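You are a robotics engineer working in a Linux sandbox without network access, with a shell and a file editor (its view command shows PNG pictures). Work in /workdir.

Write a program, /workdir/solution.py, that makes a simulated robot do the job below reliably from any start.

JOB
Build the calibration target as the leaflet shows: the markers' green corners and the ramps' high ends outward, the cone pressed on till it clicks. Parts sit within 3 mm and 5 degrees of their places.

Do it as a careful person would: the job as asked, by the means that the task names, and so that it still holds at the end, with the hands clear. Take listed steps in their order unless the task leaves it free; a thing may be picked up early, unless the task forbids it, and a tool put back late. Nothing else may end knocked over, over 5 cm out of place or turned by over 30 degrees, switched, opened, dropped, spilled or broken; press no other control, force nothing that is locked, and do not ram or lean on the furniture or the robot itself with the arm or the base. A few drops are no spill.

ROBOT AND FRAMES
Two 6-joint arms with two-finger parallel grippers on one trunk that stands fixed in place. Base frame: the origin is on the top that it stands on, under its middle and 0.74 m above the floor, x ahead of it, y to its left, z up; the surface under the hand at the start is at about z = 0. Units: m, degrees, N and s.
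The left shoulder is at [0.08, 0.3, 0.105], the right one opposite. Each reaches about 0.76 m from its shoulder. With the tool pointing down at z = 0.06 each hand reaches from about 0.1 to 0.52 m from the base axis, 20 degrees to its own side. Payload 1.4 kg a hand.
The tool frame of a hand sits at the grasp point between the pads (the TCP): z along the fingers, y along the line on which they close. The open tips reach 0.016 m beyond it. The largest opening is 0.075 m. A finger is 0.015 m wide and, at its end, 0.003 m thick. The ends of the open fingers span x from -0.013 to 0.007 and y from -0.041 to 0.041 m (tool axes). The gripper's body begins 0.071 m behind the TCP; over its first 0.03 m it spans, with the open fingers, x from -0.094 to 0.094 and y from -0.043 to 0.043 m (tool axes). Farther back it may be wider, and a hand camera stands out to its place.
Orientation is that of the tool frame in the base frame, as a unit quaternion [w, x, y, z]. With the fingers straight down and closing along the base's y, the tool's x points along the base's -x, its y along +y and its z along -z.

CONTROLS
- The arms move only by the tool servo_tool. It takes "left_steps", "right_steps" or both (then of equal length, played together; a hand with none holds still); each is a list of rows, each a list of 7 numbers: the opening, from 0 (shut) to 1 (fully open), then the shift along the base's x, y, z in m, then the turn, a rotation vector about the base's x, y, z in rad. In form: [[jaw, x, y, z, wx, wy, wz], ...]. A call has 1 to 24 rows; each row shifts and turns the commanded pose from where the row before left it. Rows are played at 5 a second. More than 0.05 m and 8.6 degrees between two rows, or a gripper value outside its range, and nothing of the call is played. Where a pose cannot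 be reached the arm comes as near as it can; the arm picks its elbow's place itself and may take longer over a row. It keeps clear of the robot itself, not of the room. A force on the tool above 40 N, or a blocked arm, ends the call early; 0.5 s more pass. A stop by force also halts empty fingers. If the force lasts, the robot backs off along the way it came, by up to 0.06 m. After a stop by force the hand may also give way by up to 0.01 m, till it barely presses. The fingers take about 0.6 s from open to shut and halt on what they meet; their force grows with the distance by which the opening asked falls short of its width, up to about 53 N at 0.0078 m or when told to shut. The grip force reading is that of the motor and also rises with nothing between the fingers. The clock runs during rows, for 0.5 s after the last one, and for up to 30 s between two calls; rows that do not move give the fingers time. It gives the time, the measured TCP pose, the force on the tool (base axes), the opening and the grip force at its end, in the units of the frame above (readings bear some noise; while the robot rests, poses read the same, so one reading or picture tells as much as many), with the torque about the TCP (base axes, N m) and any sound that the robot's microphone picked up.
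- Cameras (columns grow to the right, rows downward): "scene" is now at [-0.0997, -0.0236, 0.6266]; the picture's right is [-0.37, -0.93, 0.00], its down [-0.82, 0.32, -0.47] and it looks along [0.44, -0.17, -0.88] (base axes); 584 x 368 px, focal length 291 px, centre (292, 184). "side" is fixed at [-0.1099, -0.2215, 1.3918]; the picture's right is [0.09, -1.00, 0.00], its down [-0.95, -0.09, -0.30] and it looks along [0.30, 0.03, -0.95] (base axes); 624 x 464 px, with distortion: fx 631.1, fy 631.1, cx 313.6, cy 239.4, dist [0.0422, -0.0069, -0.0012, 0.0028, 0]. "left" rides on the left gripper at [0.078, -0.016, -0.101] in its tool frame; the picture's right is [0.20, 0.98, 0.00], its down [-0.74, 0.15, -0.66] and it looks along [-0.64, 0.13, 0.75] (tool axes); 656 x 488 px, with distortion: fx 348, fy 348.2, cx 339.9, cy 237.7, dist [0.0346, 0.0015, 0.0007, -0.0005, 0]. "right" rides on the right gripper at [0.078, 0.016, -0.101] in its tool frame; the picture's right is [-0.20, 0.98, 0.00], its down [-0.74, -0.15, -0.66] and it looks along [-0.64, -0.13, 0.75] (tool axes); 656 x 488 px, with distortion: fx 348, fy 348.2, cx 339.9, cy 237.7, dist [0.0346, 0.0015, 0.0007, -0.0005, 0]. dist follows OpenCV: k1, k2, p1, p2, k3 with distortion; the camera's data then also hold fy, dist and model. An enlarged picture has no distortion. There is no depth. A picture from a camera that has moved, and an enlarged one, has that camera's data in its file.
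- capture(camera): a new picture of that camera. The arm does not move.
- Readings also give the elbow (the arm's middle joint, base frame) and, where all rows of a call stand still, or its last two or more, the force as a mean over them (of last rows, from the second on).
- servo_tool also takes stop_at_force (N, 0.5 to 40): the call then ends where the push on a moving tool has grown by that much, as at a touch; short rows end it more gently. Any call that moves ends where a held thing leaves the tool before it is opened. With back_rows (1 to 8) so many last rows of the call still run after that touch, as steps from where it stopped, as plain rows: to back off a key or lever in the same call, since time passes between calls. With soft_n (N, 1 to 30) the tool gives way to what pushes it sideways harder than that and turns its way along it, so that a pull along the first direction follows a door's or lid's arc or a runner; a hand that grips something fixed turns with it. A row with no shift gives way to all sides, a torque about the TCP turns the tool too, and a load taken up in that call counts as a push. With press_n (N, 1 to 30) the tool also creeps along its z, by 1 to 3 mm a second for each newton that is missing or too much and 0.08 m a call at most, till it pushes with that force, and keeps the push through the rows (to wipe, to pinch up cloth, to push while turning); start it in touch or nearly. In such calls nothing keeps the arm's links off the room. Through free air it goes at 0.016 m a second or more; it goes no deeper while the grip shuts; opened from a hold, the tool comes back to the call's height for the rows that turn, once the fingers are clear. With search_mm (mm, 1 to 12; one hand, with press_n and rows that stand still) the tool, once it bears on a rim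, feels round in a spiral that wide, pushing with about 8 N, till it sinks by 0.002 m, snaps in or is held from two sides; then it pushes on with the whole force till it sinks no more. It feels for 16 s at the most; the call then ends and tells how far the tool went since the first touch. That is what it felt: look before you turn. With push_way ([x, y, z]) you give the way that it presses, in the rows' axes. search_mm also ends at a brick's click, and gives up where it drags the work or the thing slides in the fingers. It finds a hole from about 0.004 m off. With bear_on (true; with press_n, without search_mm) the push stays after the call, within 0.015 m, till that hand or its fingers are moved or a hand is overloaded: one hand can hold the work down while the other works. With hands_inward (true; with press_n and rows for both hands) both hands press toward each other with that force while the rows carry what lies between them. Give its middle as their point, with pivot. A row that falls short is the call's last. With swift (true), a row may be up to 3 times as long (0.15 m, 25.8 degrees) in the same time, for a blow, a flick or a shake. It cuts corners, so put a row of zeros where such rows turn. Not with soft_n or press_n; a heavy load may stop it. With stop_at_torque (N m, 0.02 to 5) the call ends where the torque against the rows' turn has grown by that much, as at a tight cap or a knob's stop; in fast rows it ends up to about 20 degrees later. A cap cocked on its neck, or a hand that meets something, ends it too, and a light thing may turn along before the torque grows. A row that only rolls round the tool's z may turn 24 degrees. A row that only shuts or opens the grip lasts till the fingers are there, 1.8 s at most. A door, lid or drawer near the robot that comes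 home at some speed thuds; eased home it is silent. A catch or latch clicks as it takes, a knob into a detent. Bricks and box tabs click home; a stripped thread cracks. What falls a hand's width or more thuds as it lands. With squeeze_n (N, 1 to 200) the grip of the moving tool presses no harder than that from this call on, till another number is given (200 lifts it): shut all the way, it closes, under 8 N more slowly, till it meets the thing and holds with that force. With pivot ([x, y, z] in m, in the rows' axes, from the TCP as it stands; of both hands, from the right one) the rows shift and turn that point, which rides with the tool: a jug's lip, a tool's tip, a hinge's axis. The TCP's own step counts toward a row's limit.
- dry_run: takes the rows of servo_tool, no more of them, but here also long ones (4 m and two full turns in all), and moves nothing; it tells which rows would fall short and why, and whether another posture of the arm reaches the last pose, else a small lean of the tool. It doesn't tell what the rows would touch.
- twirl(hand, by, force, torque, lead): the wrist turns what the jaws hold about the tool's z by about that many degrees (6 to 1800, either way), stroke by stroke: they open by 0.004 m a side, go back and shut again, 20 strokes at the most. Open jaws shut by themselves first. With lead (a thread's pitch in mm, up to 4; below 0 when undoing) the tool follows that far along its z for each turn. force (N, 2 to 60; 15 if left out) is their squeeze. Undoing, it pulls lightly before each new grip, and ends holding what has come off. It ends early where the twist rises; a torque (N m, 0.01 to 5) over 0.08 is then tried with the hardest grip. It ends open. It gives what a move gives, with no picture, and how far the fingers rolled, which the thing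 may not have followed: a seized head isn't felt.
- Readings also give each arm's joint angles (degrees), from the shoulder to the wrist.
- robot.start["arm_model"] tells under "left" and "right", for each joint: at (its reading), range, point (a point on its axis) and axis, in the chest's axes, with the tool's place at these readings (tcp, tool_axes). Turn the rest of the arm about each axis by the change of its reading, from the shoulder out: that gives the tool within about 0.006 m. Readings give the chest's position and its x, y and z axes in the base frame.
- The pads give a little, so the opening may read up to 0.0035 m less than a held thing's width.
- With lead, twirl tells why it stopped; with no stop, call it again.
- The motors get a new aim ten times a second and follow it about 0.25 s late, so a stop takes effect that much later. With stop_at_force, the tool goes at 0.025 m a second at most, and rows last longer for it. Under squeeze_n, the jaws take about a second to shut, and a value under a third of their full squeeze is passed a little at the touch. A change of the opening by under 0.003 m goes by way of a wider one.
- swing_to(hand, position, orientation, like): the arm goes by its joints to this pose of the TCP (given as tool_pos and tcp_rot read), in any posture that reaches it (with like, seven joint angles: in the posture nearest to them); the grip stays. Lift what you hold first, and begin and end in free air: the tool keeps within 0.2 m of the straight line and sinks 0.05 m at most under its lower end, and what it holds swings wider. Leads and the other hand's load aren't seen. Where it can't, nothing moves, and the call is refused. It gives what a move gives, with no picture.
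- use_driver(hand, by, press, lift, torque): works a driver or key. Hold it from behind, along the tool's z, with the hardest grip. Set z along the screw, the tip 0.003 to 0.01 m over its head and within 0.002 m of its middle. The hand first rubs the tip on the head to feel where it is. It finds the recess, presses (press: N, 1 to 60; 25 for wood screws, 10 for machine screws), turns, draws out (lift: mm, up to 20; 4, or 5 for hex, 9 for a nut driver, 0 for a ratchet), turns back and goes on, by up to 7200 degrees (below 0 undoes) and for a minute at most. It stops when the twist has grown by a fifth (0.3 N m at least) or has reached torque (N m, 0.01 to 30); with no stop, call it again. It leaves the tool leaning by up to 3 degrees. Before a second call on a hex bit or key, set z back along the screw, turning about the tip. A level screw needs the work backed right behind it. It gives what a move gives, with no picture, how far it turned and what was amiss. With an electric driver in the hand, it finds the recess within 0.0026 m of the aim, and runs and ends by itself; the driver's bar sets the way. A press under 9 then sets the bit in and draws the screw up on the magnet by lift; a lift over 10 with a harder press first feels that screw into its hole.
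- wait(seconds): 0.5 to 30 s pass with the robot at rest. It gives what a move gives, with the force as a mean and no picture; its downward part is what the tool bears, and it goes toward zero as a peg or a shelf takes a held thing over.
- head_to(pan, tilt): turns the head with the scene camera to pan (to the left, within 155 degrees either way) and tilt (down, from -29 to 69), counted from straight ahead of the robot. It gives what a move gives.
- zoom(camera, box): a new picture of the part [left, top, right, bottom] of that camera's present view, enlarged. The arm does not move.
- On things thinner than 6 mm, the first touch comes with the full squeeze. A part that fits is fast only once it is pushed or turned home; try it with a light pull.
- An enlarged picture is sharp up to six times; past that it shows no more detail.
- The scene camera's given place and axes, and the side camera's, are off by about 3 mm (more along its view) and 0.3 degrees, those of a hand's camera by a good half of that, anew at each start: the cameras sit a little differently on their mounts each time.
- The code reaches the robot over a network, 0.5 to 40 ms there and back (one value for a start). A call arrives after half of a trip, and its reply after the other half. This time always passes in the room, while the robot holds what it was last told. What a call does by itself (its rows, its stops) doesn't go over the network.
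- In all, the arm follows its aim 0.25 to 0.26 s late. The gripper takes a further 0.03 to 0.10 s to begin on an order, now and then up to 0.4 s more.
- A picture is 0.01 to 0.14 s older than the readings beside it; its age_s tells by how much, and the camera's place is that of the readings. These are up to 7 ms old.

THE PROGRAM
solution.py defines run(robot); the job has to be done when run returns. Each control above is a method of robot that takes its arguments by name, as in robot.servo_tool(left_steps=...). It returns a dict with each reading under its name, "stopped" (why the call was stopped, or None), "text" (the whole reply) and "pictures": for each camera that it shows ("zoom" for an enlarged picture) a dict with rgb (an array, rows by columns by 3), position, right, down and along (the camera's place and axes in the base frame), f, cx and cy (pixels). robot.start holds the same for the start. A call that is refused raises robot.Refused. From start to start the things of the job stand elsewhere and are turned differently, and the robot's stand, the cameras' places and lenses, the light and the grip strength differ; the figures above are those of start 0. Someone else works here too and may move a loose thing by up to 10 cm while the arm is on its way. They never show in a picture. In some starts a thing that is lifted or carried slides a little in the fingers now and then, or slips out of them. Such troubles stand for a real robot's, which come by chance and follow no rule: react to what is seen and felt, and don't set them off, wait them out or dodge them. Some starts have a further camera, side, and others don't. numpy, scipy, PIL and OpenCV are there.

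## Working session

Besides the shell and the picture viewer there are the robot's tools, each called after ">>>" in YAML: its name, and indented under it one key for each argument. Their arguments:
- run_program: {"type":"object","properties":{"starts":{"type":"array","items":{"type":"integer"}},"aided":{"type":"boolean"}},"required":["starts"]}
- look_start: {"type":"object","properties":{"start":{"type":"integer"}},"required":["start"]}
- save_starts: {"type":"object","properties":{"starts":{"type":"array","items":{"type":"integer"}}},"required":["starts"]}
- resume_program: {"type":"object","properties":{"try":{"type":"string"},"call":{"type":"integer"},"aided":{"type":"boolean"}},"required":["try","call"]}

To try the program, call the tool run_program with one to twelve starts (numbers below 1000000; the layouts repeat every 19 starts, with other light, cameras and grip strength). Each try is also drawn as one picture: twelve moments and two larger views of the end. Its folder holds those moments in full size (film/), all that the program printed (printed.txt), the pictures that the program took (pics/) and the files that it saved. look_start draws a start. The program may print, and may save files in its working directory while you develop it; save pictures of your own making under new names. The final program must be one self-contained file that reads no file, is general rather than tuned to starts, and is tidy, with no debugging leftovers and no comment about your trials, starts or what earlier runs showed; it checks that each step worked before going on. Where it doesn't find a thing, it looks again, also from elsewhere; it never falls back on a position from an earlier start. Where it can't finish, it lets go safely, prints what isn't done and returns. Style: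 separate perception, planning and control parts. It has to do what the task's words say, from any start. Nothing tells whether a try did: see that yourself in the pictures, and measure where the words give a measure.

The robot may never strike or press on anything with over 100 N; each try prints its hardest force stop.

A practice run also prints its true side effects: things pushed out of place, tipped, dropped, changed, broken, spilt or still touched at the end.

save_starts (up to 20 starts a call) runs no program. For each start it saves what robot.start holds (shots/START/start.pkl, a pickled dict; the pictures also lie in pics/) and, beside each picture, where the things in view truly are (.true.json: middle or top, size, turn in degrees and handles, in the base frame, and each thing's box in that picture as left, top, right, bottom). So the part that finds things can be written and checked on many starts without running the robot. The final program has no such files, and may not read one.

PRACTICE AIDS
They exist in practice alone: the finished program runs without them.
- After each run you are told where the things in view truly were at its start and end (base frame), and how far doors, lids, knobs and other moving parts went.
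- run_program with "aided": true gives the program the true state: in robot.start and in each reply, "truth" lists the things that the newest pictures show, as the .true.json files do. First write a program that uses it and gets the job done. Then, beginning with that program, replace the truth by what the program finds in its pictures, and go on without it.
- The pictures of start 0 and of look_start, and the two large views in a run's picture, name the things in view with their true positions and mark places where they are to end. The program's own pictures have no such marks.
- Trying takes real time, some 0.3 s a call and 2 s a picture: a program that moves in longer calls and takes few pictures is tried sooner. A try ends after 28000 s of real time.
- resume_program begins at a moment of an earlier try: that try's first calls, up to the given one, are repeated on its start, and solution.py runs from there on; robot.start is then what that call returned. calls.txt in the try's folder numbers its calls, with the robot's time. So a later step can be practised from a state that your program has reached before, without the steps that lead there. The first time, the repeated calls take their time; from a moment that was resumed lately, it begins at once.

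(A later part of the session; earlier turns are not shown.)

>>> run_program:
  starts: [48,49,50,51,52,53,54,55,56,57,58,59]

```text
start 48: the program ran to its end; ended at 1035 s after 644 calls; force stops 0; side effects: none; picture: runs/014_start48/film.png
truly, at the start (base frame, m): medium ball post middle [0.282, 0.143, 0.044], turned -90.0 degrees; short ball post middle [0.222, 0.027, 0.034], turned -90.0 degrees; short ball post middle [0.222, 0.143, 0.034], turned -90.0 degrees; tall ball post middle [0.282, 0.027, 0.054], turned -90.0 degrees; medium ball post middle [0.222, 0.085, 0.044], turned -90.0 degrees; tall ball post middle [0.282, 0.085, 0.054], turned -90.0 degrees; corner marker middle [0.226, -0.425, 0.02], turned -90.0 degrees; corner marker middle [0.226, -0.495, 0.02], turned 0.0 degrees; corner marker middle [0.298, -0.425, 0.02], turned 0.0 degrees; corner marker middle [0.298, -0.565, 0.02], turned 180.0 degrees; ramp block middle [0.226, -0.565, 0.029], turned -90.0 degrees; ramp block middle [0.298, -0.495, 0.029], turned 0.0 degrees; steel spindle middle [0.365, 0.015, 0.038], turned -90.0 degrees; large step disc middle [0.495, -0.422, 0.006], turned -107.0 degrees; medium step disc middle [0.385, 0.087, 0.006], turned -89.0 degrees; small step disc middle [0.404, -0.423, 0.006], turned -67.0 degrees
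truly, at the end (base frame, m): medium ball post middle [0.227, -0.142, 0.052], turned -120.0 degrees; short ball post middle [0.227, -0.258, 0.042], turned -90.0 degrees; short ball post middle [0.227, -0.2, 0.042], turned -165.0 degrees; tall ball post middle [0.343, -0.258, 0.062], turned -150.0 degrees; medium ball post middle [0.343, -0.2, 0.052], turned 180.0 degrees; tall ball post middle [0.343, -0.142, 0.062], turned -120.0 degrees; corner marker middle [0.227, -0.084, 0.028], turned -90.0 degrees; corner marker middle [0.343, -0.084, 0.028], turned -180.0 degrees; corner marker middle [0.343, -0.316, 0.028], turned 90.0 degrees; corner marker middle [0.227, -0.316, 0.028], turned 0.0 degrees; ramp block middle [0.285, -0.084, 0.037], turned -91.0 degrees; ramp block middle [0.285, -0.316, 0.037], turned 90.0 degrees; steel spindle middle [0.285, -0.2, 0.046], turned -105.0 degrees; large step disc middle [0.285, -0.2, 0.036], turned -61.0 degrees; medium step disc middle [0.285, -0.201, 0.048], turned -134.0 degrees; small step disc middle [0.285, -0.2, 0.06], turned -22.0 degrees
Setback: the right arm stopped short: stopped in row 7 (right hand): the held thing left the tool; the commanded pose is now the measured one
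Setback: the right arm stopped short: out of reach
The target is built.

start 49: the program ran to its end; ended at 669 s after 508 calls; force stops 0; side effects: none; picture: runs/014_start49/film.png
truly, at the start (base frame, m): medium ball post middle [0.282, 0.143, 0.044], turned -90.0 degrees; short ball post middle [0.222, 0.027, 0.034], turned -90.0 degrees; short ball post middle [0.222, 0.143, 0.034], turned -90.0 degrees; tall ball post middle [0.282, 0.027, 0.054], turned -90.0 degrees; medium ball post middle [0.222, 0.085, 0.044], turned -90.0 degrees; tall ball post middle [0.282, 0.085, 0.054], turned -90.0 degrees; corner marker middle [0.226, -0.425, 0.02], turned -90.0 degrees; corner marker middle [0.226, -0.495, 0.02], turned 0.0 degrees; corner marker middle [0.298, -0.425, 0.02], turned 0.0 degrees; corner marker middle [0.298, -0.565, 0.02], turned 180.0 degrees; ramp block middle [0.226, -0.565, 0.029], turned -90.0 degrees; ramp block middle [0.298, -0.495, 0.029], turned 0.0 degrees; steel spindle middle [0.365, 0.015, 0.038], turned -90.0 degrees; large step disc middle [0.382, -0.526, 0.006], turned -80.0 degrees; medium step disc middle [0.454, -0.013, 0.006], turned -123.0 degrees; small step disc middle [0.394, -0.394, 0.006], turned -69.0 degrees
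truly, at the end (base frame, m): medium ball post middle [0.227, -0.142, 0.052], turned -120.0 degrees; short ball post middle [0.227, -0.2, 0.042], turned -150.0 degrees; short ball post middle [0.227, -0.258, 0.042], turned 44.0 degrees; tall ball post middle [0.343, -0.258, 0.062], turned -150.0 degrees; medium ball post middle [0.343, -0.2, 0.052], turned 179.0 degrees; tall ball post middle [0.343, -0.142, 0.062], turned -120.0 degrees; corner marker middle [0.227, -0.084, 0.028], turned -90.0 degrees; corner marker middle [0.343, -0.084, 0.028], turned -180.0 degrees; corner marker middle [0.343, -0.316, 0.028], turned 90.0 degrees; corner marker middle [0.227, -0.316, 0.028], turned 0.0 degrees; ramp block middle [0.285, -0.084, 0.037], turned -90.0 degrees; ramp block middle [0.285, -0.316, 0.037], turned 90.0 degrees; steel spindle middle [0.285, -0.2, 0.046], turned -104.0 degrees; large step disc middle [0.285, -0.2, 0.036], turned -20.0 degrees; medium step disc middle [0.285, -0.2, 0.048], turned -123.0 degrees; small step disc middle [0.285, -0.2, 0.06], turned -114.0 degrees
The target is built.

start 50: the program ran to its end; ended at 752 s after 563 calls; force stops 0; side effects: none; picture: runs/014_start50/film.png
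truly, at the start (base frame, m): medium ball post middle [0.282, 0.143, 0.044], turned -90.0 degrees; short ball post middle [0.222, 0.027, 0.034], turned -90.0 degrees; short ball post middle [0.222, 0.143, 0.034], turned -90.0 degrees; tall ball post middle [0.282, 0.027, 0.054], turned -90.0 degrees; medium ball post middle [0.222, 0.085, 0.044], turned -90.0 degrees; tall ball post middle [0.282, 0.085, 0.054], turned -90.0 degrees; corner marker middle [0.226, -0.425, 0.02], turned -90.0 degrees; corner marker middle [0.226, -0.495, 0.02], turned 0.0 degrees; corner marker middle [0.298, -0.425, 0.02], turned 0.0 degrees; corner marker middle [0.298, -0.565, 0.02], turned 180.0 degrees; ramp block middle [0.226, -0.565, 0.029], turned -90.0 degrees; ramp block middle [0.298, -0.495, 0.029], turned 0.0 degrees; steel spindle middle [0.365, 0.015, 0.038], turned -90.0 degrees; large step disc middle [0.397, -0.548, 0.006], turned -55.0 degrees; medium step disc middle [0.462, 0.086, 0.006], turned -81.0 degrees; small step disc middle [0.392, -0.433, 0.006], turned -114.0 degrees
truly, at the end (base frame, m): medium ball post middle [0.227, -0.142, 0.052], turned -135.0 degrees; short ball post middle [0.227, -0.2, 0.042], turned -150.0 degrees; short ball post middle [0.227, -0.258, 0.042], turned 15.0 degrees; tall ball post middle [0.343, -0.142, 0.062], turned -120.0 degrees; medium ball post middle [0.343, -0.2, 0.052], turned -90.0 degrees; tall ball post middle [0.343, -0.258, 0.062], turned -150.0 degrees; corner marker middle [0.227, -0.084, 0.028], turned -91.0 degrees; corner marker middle [0.343, -0.084, 0.028], turned -180.0 degrees; corner marker middle [0.343, -0.316, 0.028], turned 90.0 degrees; corner marker middle [0.227, -0.316, 0.028], turned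 0.0 degrees; ramp block middle [0.285, -0.084, 0.037], turned -91.0 degrees; ramp block middle [0.285, -0.316, 0.037], turned 90.0 degrees; steel spindle middle [0.285, -0.2, 0.046], turned -119.0 degrees; large step disc middle [0.285, -0.2, 0.036], turned 6.0 degrees; medium step disc middle [0.285, -0.2, 0.048], turned -111.0 degrees; small step disc middle [0.285, -0.2, 0.06], turned -53.0 degrees
Setback: the corner marker has slipped out of the fingers
Setback: the right arm stopped short: stopped in row 1 (right hand): the held thing left the tool; the commanded pose is now the measured one
The target is built.

start 51: the program ran to its end; ended at 663 s after 517 calls; force stops 0; side effects: none; picture: runs/014_start51/film.png
truly, at the start (base frame, m): medium ball post middle [0.282, 0.143, 0.044], turned -90.0 degrees; short ball post middle [0.222, 0.027, 0.034], turned -90.0 degrees; short ball post middle [0.222, 0.143, 0.034], turned -90.0 degrees; tall ball post middle [0.282, 0.027, 0.054], turned -90.0 degrees; medium ball post middle [0.222, 0.085, 0.044], turned -90.0 degrees; tall ball post middle [0.282, 0.085, 0.054], turned -90.0 degrees; corner marker middle [0.226, -0.425, 0.02], turned -90.0 degrees; corner marker middle [0.226, -0.495, 0.02], turned 0.0 degrees; corner marker middle [0.298, -0.425, 0.02], turned 0.0 degrees; corner marker middle [0.298, -0.565, 0.02], turned 180.0 degrees; ramp block middle [0.226, -0.565, 0.029], turned -90.0 degrees; ramp block middle [0.298, -0.495, 0.029], turned 0.0 degrees; steel spindle middle [0.365, 0.015, 0.038], turned -90.0 degrees; large step disc middle [0.409, -0.51, 0.006], turned -106.0 degrees; medium step disc middle [0.358, 0.099, 0.006], turned -73.0 degrees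; small step disc middle [0.374, -0.433, 0.006], turned -93.0 degrees
truly, at the end (base frame, m): medium ball post middle [0.227, -0.142, 0.052], turned -120.0 degrees; short ball post middle [0.227, -0.258, 0.042], turned -90.0 degrees; short ball post middle [0.227, -0.2, 0.042], turned -164.0 degrees; tall ball post middle [0.343, -0.258, 0.062], turned -165.0 degrees; medium ball post middle [0.343, -0.2, 0.052], turned 180.0 degrees; tall ball post middle [0.343, -0.142, 0.062], turned -120.0 degrees; corner marker middle [0.227, -0.316, 0.028], turned 0.0 degrees; corner marker middle [0.343, -0.084, 0.028], turned 180.0 degrees; corner marker middle [0.343, -0.316, 0.028], turned 90.0 degrees; corner marker middle [0.227, -0.084, 0.028], turned -90.0 degrees; ramp block middle [0.285, -0.084, 0.037], turned -91.0 degrees; ramp block middle [0.285, -0.316, 0.037], turned 90.0 degrees; steel spindle middle [0.285, -0.2, 0.046], turned -105.0 degrees; large step disc middle [0.285, -0.2, 0.036], turned -46.0 degrees; medium step disc middle [0.285, -0.2, 0.048], turned -134.0 degrees; small step disc middle [0.285, -0.2, 0.06], turned -17.0 degrees
The target is built.

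start 52: the program ran to its end; ended at 632 s after 503 calls; force stops 0; side effects: none; picture: runs/014_start52/film.png
truly, at the start (base frame, m): medium ball post middle [0.282, 0.143, 0.044], turned -90.0 degrees; short ball post middle [0.222, 0.027, 0.034], turned -90.0 degrees; short ball post middle [0.222, 0.143, 0.034], turned -90.0 degrees; tall ball post middle [0.282, 0.027, 0.054], turned -90.0 degrees; medium ball post middle [0.222, 0.085, 0.044], turned -90.0 degrees; tall ball post middle [0.282, 0.085, 0.054], turned -90.0 degrees; corner marker middle [0.226, -0.425, 0.02], turned -90.0 degrees; corner marker middle [0.226, -0.495, 0.02], turned 0.0 degrees; corner marker middle [0.298, -0.425, 0.02], turned 0.0 degrees; corner marker middle [0.298, -0.565, 0.02], turned 180.0 degrees; ramp block middle [0.226, -0.565, 0.029], turned -90.0 degrees; ramp block middle [0.298, -0.495, 0.029], turned 0.0 degrees; steel spindle middle [0.365, 0.015, 0.038], turned -90.0 degrees; large step disc middle [0.415, -0.532, 0.006], turned -102.0 degrees; medium step disc middle [0.485, 0.078, 0.006], turned -66.0 degrees; small step disc middle [0.446, -0.437, 0.006], turned -124.0 degrees
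truly, at the end (base frame, m): medium ball post middle [0.227, -0.142, 0.052], turned -135.0 degrees; short ball post middle [0.227, -0.2, 0.042], turned -147.0 degrees; short ball post middle [0.227, -0.258, 0.042], turned -164.0 degrees; tall ball post middle [0.343, -0.142, 0.062], turned -120.0 degrees; medium ball post middle [0.343, -0.2, 0.052], turned -90.0 degrees; tall ball post middle [0.343, -0.258, 0.062], turned -135.0 degrees; corner marker middle [0.227, -0.084, 0.028], turned -90.0 degrees; corner marker middle [0.343, -0.084, 0.028], turned 180.0 degrees; corner marker middle [0.343, -0.316, 0.028], turned 90.0 degrees; corner marker middle [0.227, -0.316, 0.028], turned 0.0 degrees; ramp block middle [0.285, -0.084, 0.037], turned -90.0 degrees; ramp block middle [0.285, -0.316, 0.037], turned 90.0 degrees; steel spindle middle [0.285, -0.2, 0.046], turned -105.0 degrees; large step disc middle [0.285, -0.2, 0.036], turned -42.0 degrees; medium step disc middle [0.285, -0.2, 0.048], turned -95.0 degrees; small step disc middle [0.285, -0.2, 0.06], turned -64.0 degrees
The target is built.

start 53: the program ran to its end; ended at 640 s after 513 calls; force stops 0; side effects: none; picture: runs/014_start53/film.png
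truly, at the start (base frame, m): medium ball post middle [0.282, 0.143, 0.044], turned -90.0 degrees; short ball post middle [0.222, 0.027, 0.034], turned -90.0 degrees; short ball post middle [0.222, 0.143, 0.034], turned -90.0 degrees; tall ball post middle [0.282, 0.027, 0.054], turned -90.0 degrees; medium ball post middle [0.222, 0.085, 0.044], turned -90.0 degrees; tall ball post middle [0.282, 0.085, 0.054], turned -90.0 degrees; corner marker middle [0.226, -0.425, 0.02], turned -90.0 degrees; corner marker middle [0.226, -0.495, 0.02], turned 0.0 degrees; corner marker middle [0.298, -0.425, 0.02], turned 0.0 degrees; corner marker middle [0.298, -0.565, 0.02], turned 180.0 degrees; ramp block middle [0.226, -0.565, 0.029], turned -90.0 degrees; ramp block middle [0.298, -0.495, 0.029], turned 0.0 degrees; steel spindle middle [0.365, 0.015, 0.038], turned -90.0 degrees; large step disc middle [0.413, -0.543, 0.006], turned -101.0 degrees; medium step disc middle [0.397, 0.085, 0.006], turned -101.0 degrees; small step disc middle [0.412, -0.394, 0.006], turned -114.0 degrees
truly, at the end (base frame, m): medium ball post middle [0.227, -0.142, 0.052], turned -135.0 degrees; short ball post middle [0.227, -0.2, 0.042], turned -150.0 degrees; short ball post middle [0.227, -0.258, 0.042], turned 45.0 degrees; tall ball post middle [0.343, -0.258, 0.062], turned -150.0 degrees; medium ball post middle [0.343, -0.2, 0.052], turned 179.0 degrees; tall ball post middle [0.343, -0.142, 0.062], turned -119.0 degrees; corner marker middle [0.227, -0.316, 0.028], turned 0.0 degrees; corner marker middle [0.343, -0.084, 0.028], turned 180.0 degrees; corner marker middle [0.343, -0.316, 0.028], turned 90.0 degrees; corner marker middle [0.227, -0.084, 0.028], turned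 -90.0 degrees; ramp block middle [0.285, -0.084, 0.037], turned -91.0 degrees; ramp block middle [0.285, -0.316, 0.037], turned 90.0 degrees; steel spindle middle [0.285, -0.2, 0.046], turned -105.0 degrees; large step disc middle [0.285, -0.2, 0.036], turned -41.0 degrees; medium step disc middle [0.285, -0.2, 0.048], turned -131.0 degrees; small step disc middle [0.285, -0.2, 0.06], turned 21.0 degrees
The target is built.

start 54: the program ran to its end; ended at 673 s after 574 calls; force stops 0; side effects: none; picture: runs/014_start54/film.png
truly, at the start (base frame, m): medium ball post middle [0.282, 0.143, 0.044], turned -90.0 degrees; short ball post middle [0.222, 0.027, 0.034], turned -90.0 degrees; short ball post middle [0.222, 0.143, 0.034], turned -90.0 degrees; tall ball post middle [0.282, 0.027, 0.054], turned -90.0 degrees; medium ball post middle [0.222, 0.085, 0.044], turned -90.0 degrees; tall ball post middle [0.282, 0.085, 0.054], turned -90.0 degrees; corner marker middle [0.226, -0.425, 0.02], turned -90.0 degrees; corner marker middle [0.226, -0.495, 0.02], turned 0.0 degrees; corner marker middle [0.298, -0.425, 0.02], turned 0.0 degrees; corner marker middle [0.298, -0.565, 0.02], turned 180.0 degrees; ramp block middle [0.226, -0.565, 0.029], turned -90.0 degrees; ramp block middle [0.298, -0.495, 0.029], turned 0.0 degrees; steel spindle middle [0.365, 0.015, 0.038], turned -90.0 degrees; large step disc middle [0.405, -0.527, 0.006], turned -101.0 degrees; medium step disc middle [0.466, 0.049, 0.006], turned -89.0 degrees; small step disc middle [0.392, -0.389, 0.006], turned -112.0 degrees
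truly, at the end (base frame, m): medium ball post middle [0.227, -0.142, 0.052], turned -135.0 degrees; short ball post middle [0.227, -0.258, 0.042], turned -90.0 degrees; short ball post middle [0.227, -0.2, 0.042], turned -165.0 degrees; tall ball post middle [0.343, -0.258, 0.062], turned -165.0 degrees; medium ball post middle [0.343, -0.2, 0.052], turned -105.0 degrees; tall ball post middle [0.343, -0.142, 0.062], turned -119.0 degrees; corner marker middle [0.227, -0.316, 0.028], turned 0.0 degrees; corner marker middle [0.343, -0.084, 0.028], turned 180.0 degrees; corner marker middle [0.343, -0.316, 0.028], turned 90.0 degrees; corner marker middle [0.227, -0.084, 0.028], turned -90.0 degrees; ramp block middle [0.285, -0.084, 0.037], turned -91.0 degrees; ramp block middle [0.285, -0.316, 0.037], turned 89.0 degrees; steel spindle middle [0.285, -0.2, 0.046], turned -104.0 degrees; large step disc middle [0.285, -0.2, 0.036], turned -57.0 degrees; medium step disc middle [0.285, -0.2, 0.048], turned -104.0 degrees; small step disc middle [0.285, -0.2, 0.06], turned -23.0 degrees
The target is built.

start 55: the program ran to its end; ended at 1490 s after 875 calls; force stops 0; side effects: none; picture: runs/014_start55/film.png
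truly, at the start (base frame, m): medium ball post middle [0.282, 0.143, 0.044], turned -90.0 degrees; short ball post middle [0.222, 0.027, 0.034], turned -90.0 degrees; short ball post middle [0.222, 0.143, 0.034], turned -90.0 degrees; tall ball post middle [0.282, 0.027, 0.054], turned -90.0 degrees; medium ball post middle [0.222, 0.085, 0.044], turned -90.0 degrees; tall ball post middle [0.282, 0.085, 0.054], turned -90.0 degrees; corner marker middle [0.226, -0.425, 0.02], turned -90.0 degrees; corner marker middle [0.226, -0.495, 0.02], turned 0.0 degrees; corner marker middle [0.298, -0.425, 0.02], turned 0.0 degrees; corner marker middle [0.298, -0.565, 0.02], turned 180.0 degrees; ramp block middle [0.226, -0.565, 0.029], turned -90.0 degrees; ramp block middle [0.298, -0.495, 0.029], turned 0.0 degrees; steel spindle middle [0.365, 0.015, 0.038], turned -90.0 degrees; large step disc middle [0.378, -0.535, 0.006], turned -82.0 degrees; medium step disc middle [0.354, 0.093, 0.006], turned -86.0 degrees; small step disc middle [0.405, -0.43, 0.006], turned -96.0 degrees
truly, at the end (base frame, m): medium ball post middle [0.227, -0.142, 0.052], turned -135.0 degrees; short ball post middle [0.227, -0.258, 0.042], turned -90.0 degrees; short ball post middle [0.227, -0.2, 0.042], turned -165.0 degrees; tall ball post middle [0.343, -0.258, 0.062], turned -150.0 degrees; medium ball post middle [0.343, -0.2, 0.052], turned -106.0 degrees; tall ball post middle [0.343, -0.142, 0.062], turned -120.0 degrees; corner marker middle [0.227, -0.316, 0.028], turned 0.0 degrees; corner marker middle [0.343, -0.084, 0.028], turned 180.0 degrees; corner marker middle [0.343, -0.316, 0.028], turned 90.0 degrees; corner marker middle [0.227, -0.084, 0.028], turned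 -90.0 degrees; ramp block middle [0.285, -0.316, 0.037], turned 90.0 degrees; ramp block middle [0.285, -0.084, 0.037], turned -90.0 degrees; steel spindle middle [0.285, -0.2, 0.046], turned -105.0 degrees; large step disc middle [0.285, -0.201, 0.036], turned -23.0 degrees; medium step disc middle [0.285, -0.2, 0.048], turned 4.0 degrees; small step disc middle [0.285, -0.2, 0.06], turned -20.0 degrees
Setback: the right arm stopped short: stopped in row 21 (right hand): the held thing left the tool; the commanded pose is now the measured one
Setback: the ramp block has slipped out of the fingers
Setback: the right arm stopped short: stopped in row 2 (right hand): the held thing left the tool; the commanded pose is now the measured one
Setback: the right arm stopped short: out of reach
The target is built.

start 56: the program ran to its end; ended at 678 s after 537 calls; force stops 0; side effects: none; picture: runs/014_start56/film.png
truly, at the start (base frame, m): medium ball post middle [0.282, 0.143, 0.044], turned -90.0 degrees; short ball post middle [0.222, 0.027, 0.034], turned -90.0 degrees; short ball post middle [0.222, 0.143, 0.034], turned -90.0 degrees; tall ball post middle [0.282, 0.027, 0.054], turned -90.0 degrees; medium ball post middle [0.222, 0.085, 0.044], turned -90.0 degrees; tall ball post middle [0.282, 0.085, 0.054], turned -90.0 degrees; corner marker middle [0.226, -0.425, 0.02], turned -90.0 degrees; corner marker middle [0.226, -0.495, 0.02], turned 0.0 degrees; corner marker middle [0.298, -0.425, 0.02], turned 0.0 degrees; corner marker middle [0.298, -0.565, 0.02], turned 180.0 degrees; ramp block middle [0.226, -0.565, 0.029], turned -90.0 degrees; ramp block middle [0.298, -0.495, 0.029], turned 0.0 degrees; steel spindle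 middle [0.365, 0.015, 0.038], turned -90.0 degrees; large step disc middle [0.381, -0.509, 0.006], turned -85.0 degrees; medium step disc middle [0.406, 0.1, 0.006], turned -123.0 degrees; small step disc middle [0.371, -0.374, 0.006], turned -130.0 degrees
truly, at the end (base frame, m): medium ball post middle [0.227, -0.142, 0.052], turned -120.0 degrees; short ball post middle [0.227, -0.258, 0.042], turned -90.0 degrees; short ball post middle [0.227, -0.2, 0.042], turned -165.0 degrees; tall ball post middle [0.343, -0.258, 0.062], turned -165.0 degrees; medium ball post middle [0.343, -0.2, 0.052], turned -105.0 degrees; tall ball post middle [0.343, -0.142, 0.062], turned -120.0 degrees; corner marker middle [0.343, -0.316, 0.028], turned 91.0 degrees; corner marker middle [0.343, -0.084, 0.028], turned -179.0 degrees; corner marker middle [0.227, -0.316, 0.028], turned 0.0 degrees; corner marker middle [0.227, -0.084, 0.028], turned -90.0 degrees; ramp block middle [0.285, -0.084, 0.037], turned -91.0 degrees; ramp block middle [0.285, -0.316, 0.037], turned 90.0 degrees; steel spindle middle [0.285, -0.2, 0.046], turned -121.0 degrees; large step disc middle [0.285, -0.2, 0.036], turned -70.0 degrees; medium step disc middle [0.285, -0.2, 0.048], turned -168.0 degrees; small step disc middle [0.285, -0.2, 0.06], turned -25.0 degrees
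The target is built.

start 57: the program ran to its end; ended at 693 s after 528 calls; force stops 0; side effects: none; picture: runs/014_start57/film.png
truly, at the start (base frame, m): medium ball post middle [0.282, 0.143, 0.044], turned -90.0 degrees; short ball post middle [0.222, 0.027, 0.034], turned -90.0 degrees; short ball post middle [0.222, 0.143, 0.034], turned -90.0 degrees; tall ball post middle [0.282, 0.027, 0.054], turned -90.0 degrees; medium ball post middle [0.222, 0.085, 0.044], turned -90.0 degrees; tall ball post middle [0.282, 0.085, 0.054], turned -90.0 degrees; corner marker middle [0.226, -0.425, 0.02], turned -90.0 degrees; corner marker middle [0.226, -0.495, 0.02], turned 0.0 degrees; corner marker middle [0.298, -0.425, 0.02], turned 0.0 degrees; corner marker middle [0.298, -0.565, 0.02], turned 180.0 degrees; ramp block middle [0.226, -0.565, 0.029], turned -90.0 degrees; ramp block middle [0.298, -0.495, 0.029], turned 0.0 degrees; steel spindle middle [0.365, 0.015, 0.038], turned -90.0 degrees; large step disc middle [0.475, -0.472, 0.006], turned -115.0 degrees; medium step disc middle [0.396, 0.099, 0.006], turned -107.0 degrees; small step disc middle [0.398, -0.431, 0.006], turned -107.0 degrees
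truly, at the end (base frame, m): medium ball post middle [0.227, -0.142, 0.052], turned -120.0 degrees; short ball post middle [0.227, -0.258, 0.042], turned -120.0 degrees; short ball post middle [0.227, -0.2, 0.042], turned -165.0 degrees; tall ball post middle [0.343, -0.142, 0.062], turned -120.0 degrees; medium ball post middle [0.343, -0.2, 0.052], turned -90.0 degrees; tall ball post middle [0.343, -0.258, 0.062], turned -151.0 degrees; corner marker middle [0.227, -0.084, 0.028], turned -90.0 degrees; corner marker middle [0.343, -0.084, 0.028], turned 180.0 degrees; corner marker middle [0.343, -0.316, 0.028], turned 90.0 degrees; corner marker middle [0.227, -0.316, 0.028], turned 0.0 degrees; ramp block middle [0.285, -0.084, 0.037], turned -91.0 degrees; ramp block middle [0.285, -0.316, 0.037], turned 90.0 degrees; steel spindle middle [0.285, -0.2, 0.046], turned -121.0 degrees; large step disc middle [0.285, -0.2, 0.036], turned -70.0 degrees; medium step disc middle [0.285, -0.2, 0.048], turned -136.0 degrees; small step disc middle [0.285, -0.2, 0.06], turned -32.0 degrees
Setback: the medium step disc is not where it was
The target is built.

start 58: the program ran to its end; ended at 683 s after 555 calls; force stops 0; side effects: none; picture: runs/014_start58/film.png
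truly, at the start (base frame, m): medium ball post middle [0.282, 0.143, 0.044], turned -90.0 degrees; short ball post middle [0.222, 0.027, 0.034], turned -90.0 degrees; short ball post middle [0.222, 0.143, 0.034], turned -90.0 degrees; tall ball post middle [0.282, 0.027, 0.054], turned -90.0 degrees; medium ball post middle [0.222, 0.085, 0.044], turned -90.0 degrees; tall ball post middle [0.282, 0.085, 0.054], turned -90.0 degrees; corner marker middle [0.226, -0.425, 0.02], turned -90.0 degrees; corner marker middle [0.226, -0.495, 0.02], turned 0.0 degrees; corner marker middle [0.298, -0.425, 0.02], turned 0.0 degrees; corner marker middle [0.298, -0.565, 0.02], turned 180.0 degrees; ramp block middle [0.226, -0.565, 0.029], turned -90.0 degrees; ramp block middle [0.298, -0.495, 0.029], turned 0.0 degrees; steel spindle middle [0.365, 0.015, 0.038], turned -90.0 degrees; large step disc middle [0.402, -0.494, 0.006], turned -90.0 degrees; medium step disc middle [0.425, 0.109, 0.006], turned -115.0 degrees; small step disc middle [0.389, -0.338, 0.006], turned -53.0 degrees
truly, at the end (base frame, m): medium ball post middle [0.227, -0.142, 0.052], turned -135.0 degrees; short ball post middle [0.227, -0.2, 0.042], turned -150.0 degrees; short ball post middle [0.227, -0.258, 0.042], turned 45.0 degrees; tall ball post middle [0.343, -0.258, 0.062], turned -165.0 degrees; medium ball post middle [0.343, -0.2, 0.052], turned 180.0 degrees; tall ball post middle [0.343, -0.142, 0.062], turned -120.0 degrees; corner marker middle [0.227, -0.084, 0.028], turned -90.0 degrees; corner marker middle [0.343, -0.084, 0.028], turned -180.0 degrees; corner marker middle [0.343, -0.316, 0.028], turned 90.0 degrees; corner marker middle [0.227, -0.316, 0.028], turned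 0.0 degrees; ramp block middle [0.285, -0.084, 0.037], turned -90.0 degrees; ramp block middle [0.285, -0.316, 0.037], turned 90.0 degrees; steel spindle middle [0.285, -0.2, 0.046], turned -104.0 degrees; large step disc middle [0.285, -0.2, 0.036], turned -30.0 degrees; medium step disc middle [0.285, -0.2, 0.048], turned -145.0 degrees; small step disc middle [0.285, -0.2, 0.06], turned 38.0 degrees
The target is built.

start 59: the program ran to its end; ended at 690 s after 537 calls; force stops 0; side effects: none; picture: runs/014_start59/film.png
truly, at the start (base frame, m): medium ball post middle [0.282, 0.143, 0.044], turned -90.0 degrees; short ball post middle [0.222, 0.027, 0.034], turned -90.0 degrees; short ball post middle [0.222, 0.143, 0.034], turned -90.0 degrees; tall ball post middle [0.282, 0.027, 0.054], turned -90.0 degrees; medium ball post middle [0.222, 0.085, 0.044], turned -90.0 degrees; tall ball post middle [0.282, 0.085, 0.054], turned -90.0 degrees; corner marker middle [0.226, -0.425, 0.02], turned -90.0 degrees; corner marker middle [0.226, -0.495, 0.02], turned 0.0 degrees; corner marker middle [0.298, -0.425, 0.02], turned 0.0 degrees; corner marker middle [0.298, -0.565, 0.02], turned 180.0 degrees; ramp block middle [0.226, -0.565, 0.029], turned -90.0 degrees; ramp block middle [0.298, -0.495, 0.029], turned 0.0 degrees; steel spindle middle [0.365, 0.015, 0.038], turned -90.0 degrees; large step disc middle [0.406, -0.539, 0.006], turned -76.0 degrees; medium step disc middle [0.476, 0.06, 0.006], turned -73.0 degrees; small step disc middle [0.395, -0.381, 0.006], turned -124.0 degrees
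truly, at the end (base frame, m): medium ball post middle [0.227, -0.142, 0.052], turned -135.0 degrees; short ball post middle [0.227, -0.258, 0.042], turned -90.0 degrees; short ball post middle [0.227, -0.2, 0.042], turned -167.0 degrees; tall ball post middle [0.343, -0.258, 0.062], turned -150.0 degrees; medium ball post middle [0.343, -0.2, 0.052], turned -105.0 degrees; tall ball post middle [0.343, -0.142, 0.062], turned -120.0 degrees; corner marker middle [0.227, -0.084, 0.028], turned -90.0 degrees; corner marker middle [0.343, -0.084, 0.028], turned 180.0 degrees; corner marker middle [0.343, -0.316, 0.028], turned 90.0 degrees; corner marker middle [0.227, -0.316, 0.028], turned 0.0 degrees; ramp block middle [0.285, -0.084, 0.037], turned -89.0 degrees; ramp block middle [0.285, -0.316, 0.037], turned 90.0 degrees; steel spindle middle [0.285, -0.2, 0.046], turned -119.0 degrees; large step disc middle [0.285, -0.2, 0.036], turned -31.0 degrees; medium step disc middle [0.285, -0.2, 0.048], turned -102.0 degrees; small step disc middle [0.285, -0.2, 0.06], turned -64.0 degrees
Setback: the right arm stopped short: stopped in row 7 (right hand): the held thing left the tool; the commanded pose is now the measured one
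The target is built.
```

```bash
cd /workdir; cp -r src src_014; python3 dev/drops.py 014; grep -c "'snap'" runs/014*/log.txt | tr '\n' ' '; grep -h "pop\|WIDER\|crack" runs/014*/log.txt; grep "TEXT" runs/014*/log.txt | cut -c1-420 | grep -v "held thing"; grep -h lifted runs/014*/log.txt | awk '{print $4}' | sort -n | head -8 | tr '\n' ' '
```

```text
== 014_start48
  379 (no drop) corner marker at row -1, column 2 | left@379 Pr39 reach@413 Pl15x2 Pl4 => OK
  644 1034s END real 2339 cpu 415
== 014_start49
  508 668s END real 1641 cpu 166
== 014_start50
  358 (no drop) corner marker at row 1, column 2 | slipped@358 left@359 Pr6 => OK
  563 751s END real 1896 cpu 214
== 014_start51
  517 662s END real 1683 cpu 163
== 014_start52
  503 631s END real 1621 cpu 167
== 014_start53
  513 639s END real 1654 cpu 164
== 014_start54
  574 673s END real 1848 cpu 179
== 014_start55
  498 (no drop) ramp block at row 0, column 2 | left@498 Pr89 Pr23 Pr2 slipped@595 left@596 Pr39 reach@628 Pr42 Pr23 Pr2 => OK
  875 1489s END real 3059 cpu 683
== 014_start56
  537 677s END real 1727 cpu 162
== 014_start57
  82 (no drop) medium step disc at row 0, column 0 | gone@82 Pl4 => OK
  528 692s END real 1822 cpu 185
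== 014_start58
  555 682s END real 1828 cpu 168
== 014_start59
  341 (no drop) corner marker at row 1, column 2 | left@341 Pr5 => OK
  537 690s END real 1869 cpu 208
runs/014_start48/log.txt:1 runs/014_start49/log.txt:1 runs/014_start50/log.txt:1 runs/014_start51/log.txt:1 runs/014_start52/log.txt:1 runs/014_start53/log.txt:1 runs/014_start54/log.txt:1 runs/014_start55/log.txt:1 runs/014_start56/log.txt:1 runs/014_start57/log.txt:1 runs/014_start58/log.txt:1 runs/014_start59/log.txt:1 45 85s WIDER
156 235s WIDER
100 166s WIDER
517 776s WIDER
runs/014_start48/log.txt:379 509s TEXT time: 509.4
runs/014_start48/log.txt:413 638s TEXT time: 638.1
runs/014_start50/log.txt:359 488s TEXT time: 487.6
runs/014_start55/log.txt:498 723s TEXT time: 723.4
runs/014_start55/log.txt:596 980s TEXT time: 979.5
runs/014_start55/log.txt:628 1101s TEXT time: 1100.9
runs/014_start59/log.txt:341 432s TEXT time: 432.1
0.0173 0.0184 0.0188 0.019 0.0191 0.0191 0.0195 0.0195 
```

View /workdir/runs/014_start55/film.png

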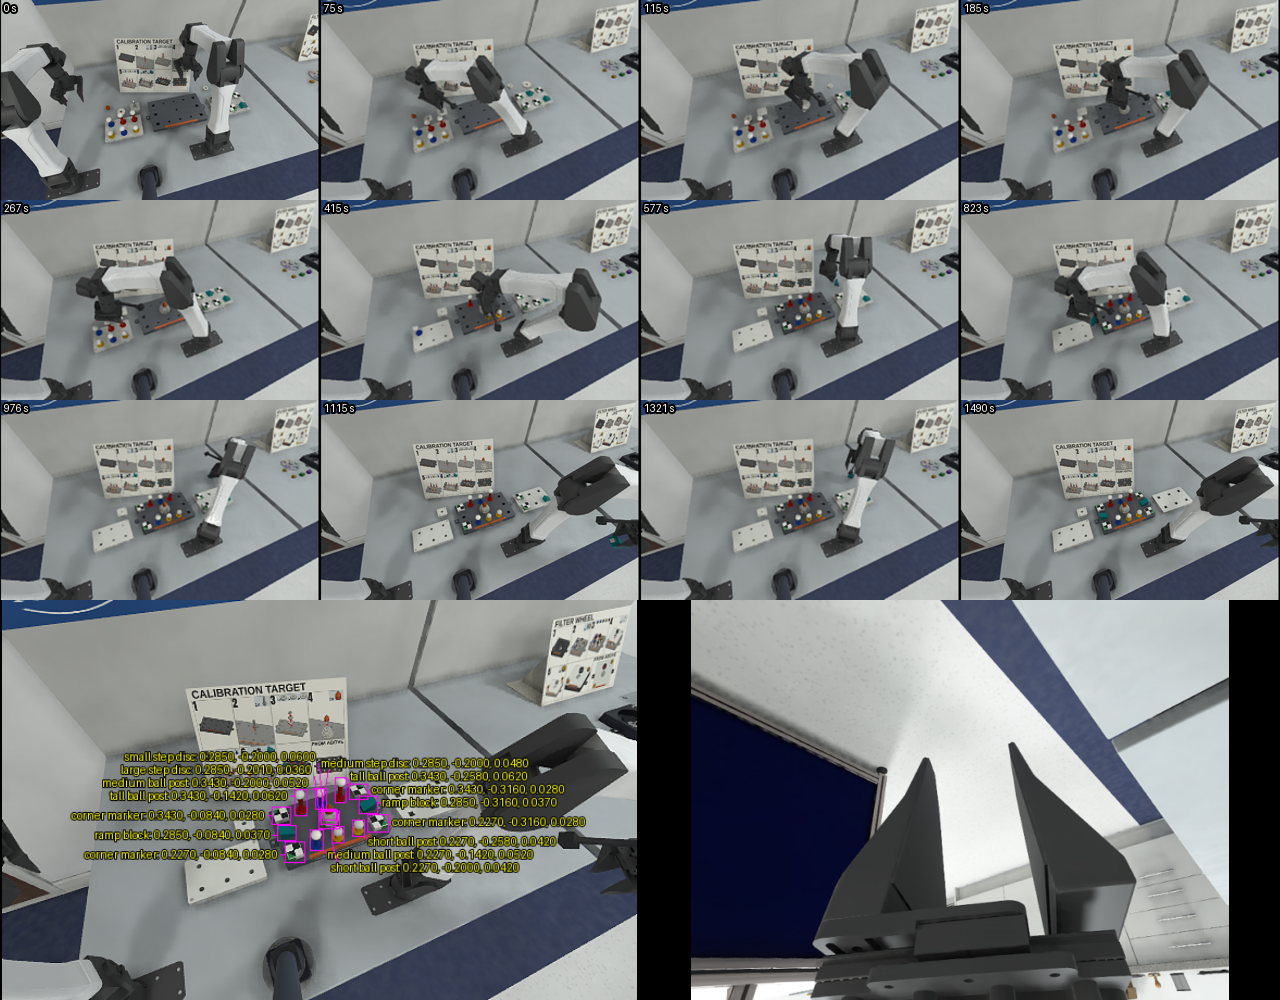

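```bash
cd /workdir && grep -A12 "^413 638s TEXT" runs/014_start48/log.txt | cut -c1-250; awk '$1>=405 && $1<=413' runs/014_start48/log.txt | cut -c1-200 | grep -v "see"; echo; grep -A12 "^628 1101s TEXT" runs/014_start55/log.txt | cut -c1-250;  awk '$1>=620 && $1<=628' runs/014_start55/log.txt | cut -c1-200 | grep -v see; grep "^413\|^412" runs/014_start48/calls.txt | cut -c1-600; grep "^628" runs/014_start55/calls.txt | cut -c1-600
```

```text
413 638s TEXT time: 638.1
left_tool_pos: [0.2981, 0.4136, 0.1619]
left_tcp_rot: [0.139, -0.184, 0.973, 0.025]
left_contact_force: [-0.2, 0.6, -0.8]
left_torque: [0.03, -0.04, 0.0]
left_grip_width: 0.0346
left_grasp_force: 0.0
left_joint angles: [-25.7, -6.7, 0.0, 101.9, 68.5, 88.6, -4.0]
left_elbow: [0.05, 0.295, 0.367]
right_tool_pos: [0.1961, 0.1912, 0.2216]
right_tcp_rot: [0.381, -0.175, 0.898, 0.135]
right_
413 638s SETBACK the right arm stopped short: out of reach 
405 610s     move 2.30 err [0.10 0.46 2.28 0.42 0.07 -0.11] dq [-0.04 0.00 -0.33 0.74 -0.13 0.00] +0+-+0
405 610s grasp error [-0.10 -0.46 -2.28 -0.42 -0.07 0.11]
406 610s     move 2.30 err [0.10 0.46 2.18 0.42 0.07 -0.11] dq [-0.04 0.02 -0.32 0.71 -0.13 0.00] 00+-+0
406 610s grasp error [-0.10 -0.46 -2.18 -0.42 -0.07 0.11]
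407 612s closed 0.0372 54.20 [-0.82 -0.45 -2.25 -0.36 0.20 0.05]
408 613s     move 25.00 err [1.11 -1.62 -3.05 -0.48 -0.23 0.16] dq [0.16 0.26 0.13 -0.93 -0.00 0.00] 0--+00
411 613s lifted 0.0214
411 613s LANDING 31.03 [0.1489 0.2093 0.0214] [-0.98 0. -0.2079]
411 613s tightness 4
413 638s REPLY {'right hand out of reach, approached as far as the arm can': 'row 12 (row 12: the arm would meet the other arm; short by 0.005 m and 0.0 degrees)'}
413 638s TEXT time: 638.1
413 638s SETBACK the right arm stopped short: out of reach 

628 1101s TEXT time: 1100.9
left_tool_pos: [0.2977, 0.408, 0.1566]
left_tcp_rot: [0.116, -0.192, 0.974, 0.018]
left_contact_force: [1.1, 1.1, 0.5]
left_torque: [-0.03, -0.03, 0.02]
left_grip_width: 0.0347
left_grasp_force: 0.0
left_joint angles: [-24.7, -4.9, 0.0, 101.2, 70.2, 88.9, -2.3]
left_elbow: [0.0581, 0.299, 0.3679]
right_tool_pos: [0.1473, 0.2007, 0.21]
right_tcp_rot: [0.291, -0.222, 0.914, 0.177]
right
628 1101s SETBACK the right arm stopped short: out of reach 
620 1078s     move 2.30 err [0.77 0.30 -2.79 -0.07 0.10 0.04] dq [0.13 0.28 0.19 -0.42 0.14 0.04] --+---
620 1078s grasp error [-0.77 -0.31 2.81 0.07 -0.10 -0.04]
621 1079s     move 2.90 err [-1.18 1.81 -1.99 0.22 0.48 0.04] dq [0.13 0.10 0.19 0.25 0.14 0.04] ---+-0
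621 1079s grasp error [1.18 -1.82 2.01 -0.22 -0.48 -0.04]
622 1080s     move 3.00 err [2.17 -1.30 2.61 -0.02 -0.35 0.22] dq [-0.05 0.14 -0.78 0.28 -0.30 -0.18] -----0
622 1080s grasp error [-2.17 1.29 -2.58 0.02 0.35 -0.22]
623 1081s     move 3.60 err [0.35 -0.55 0.81 -0.13 -0.21 0.15] dq [-0.05 -0.15 0.13 -0.29 -0.10 -0.19] +-+-+0
623 1081s grasp error [-0.35 0.54 -0.78 0.13 0.21 -0.15]
624 1082s closed 0.0372 50.40 [-0.17 0.43 -0.18 0.14 0.18 -0.15]
625 1084s     move 25.00 err [-2.85 2.22 -3.93 0.55 0.71 0.00] dq [0.00 0.12 0.49 0.31 0.00 0.00] 0--+00
626 1084s lifted 0.0209
626 1084s LANDING 32.88 [0.141 0.2048 0.0139] [0. -1.00 -0.]
626 1084s tightness 7
628 1101s REPLY {'right hand out of reach, approached as far as the arm can': 'row 17 (row 17: the arm would meet the other arm; short by 0.01 m and 1.0 degrees)'}
628 1101s TEXT time: 1100.9
628 1101s SETBACK the right arm stopped short: out of reach 
412 635.1 s servo_tool
413 638.1 s servo_tool
628 1100.9 s servo_tool
```

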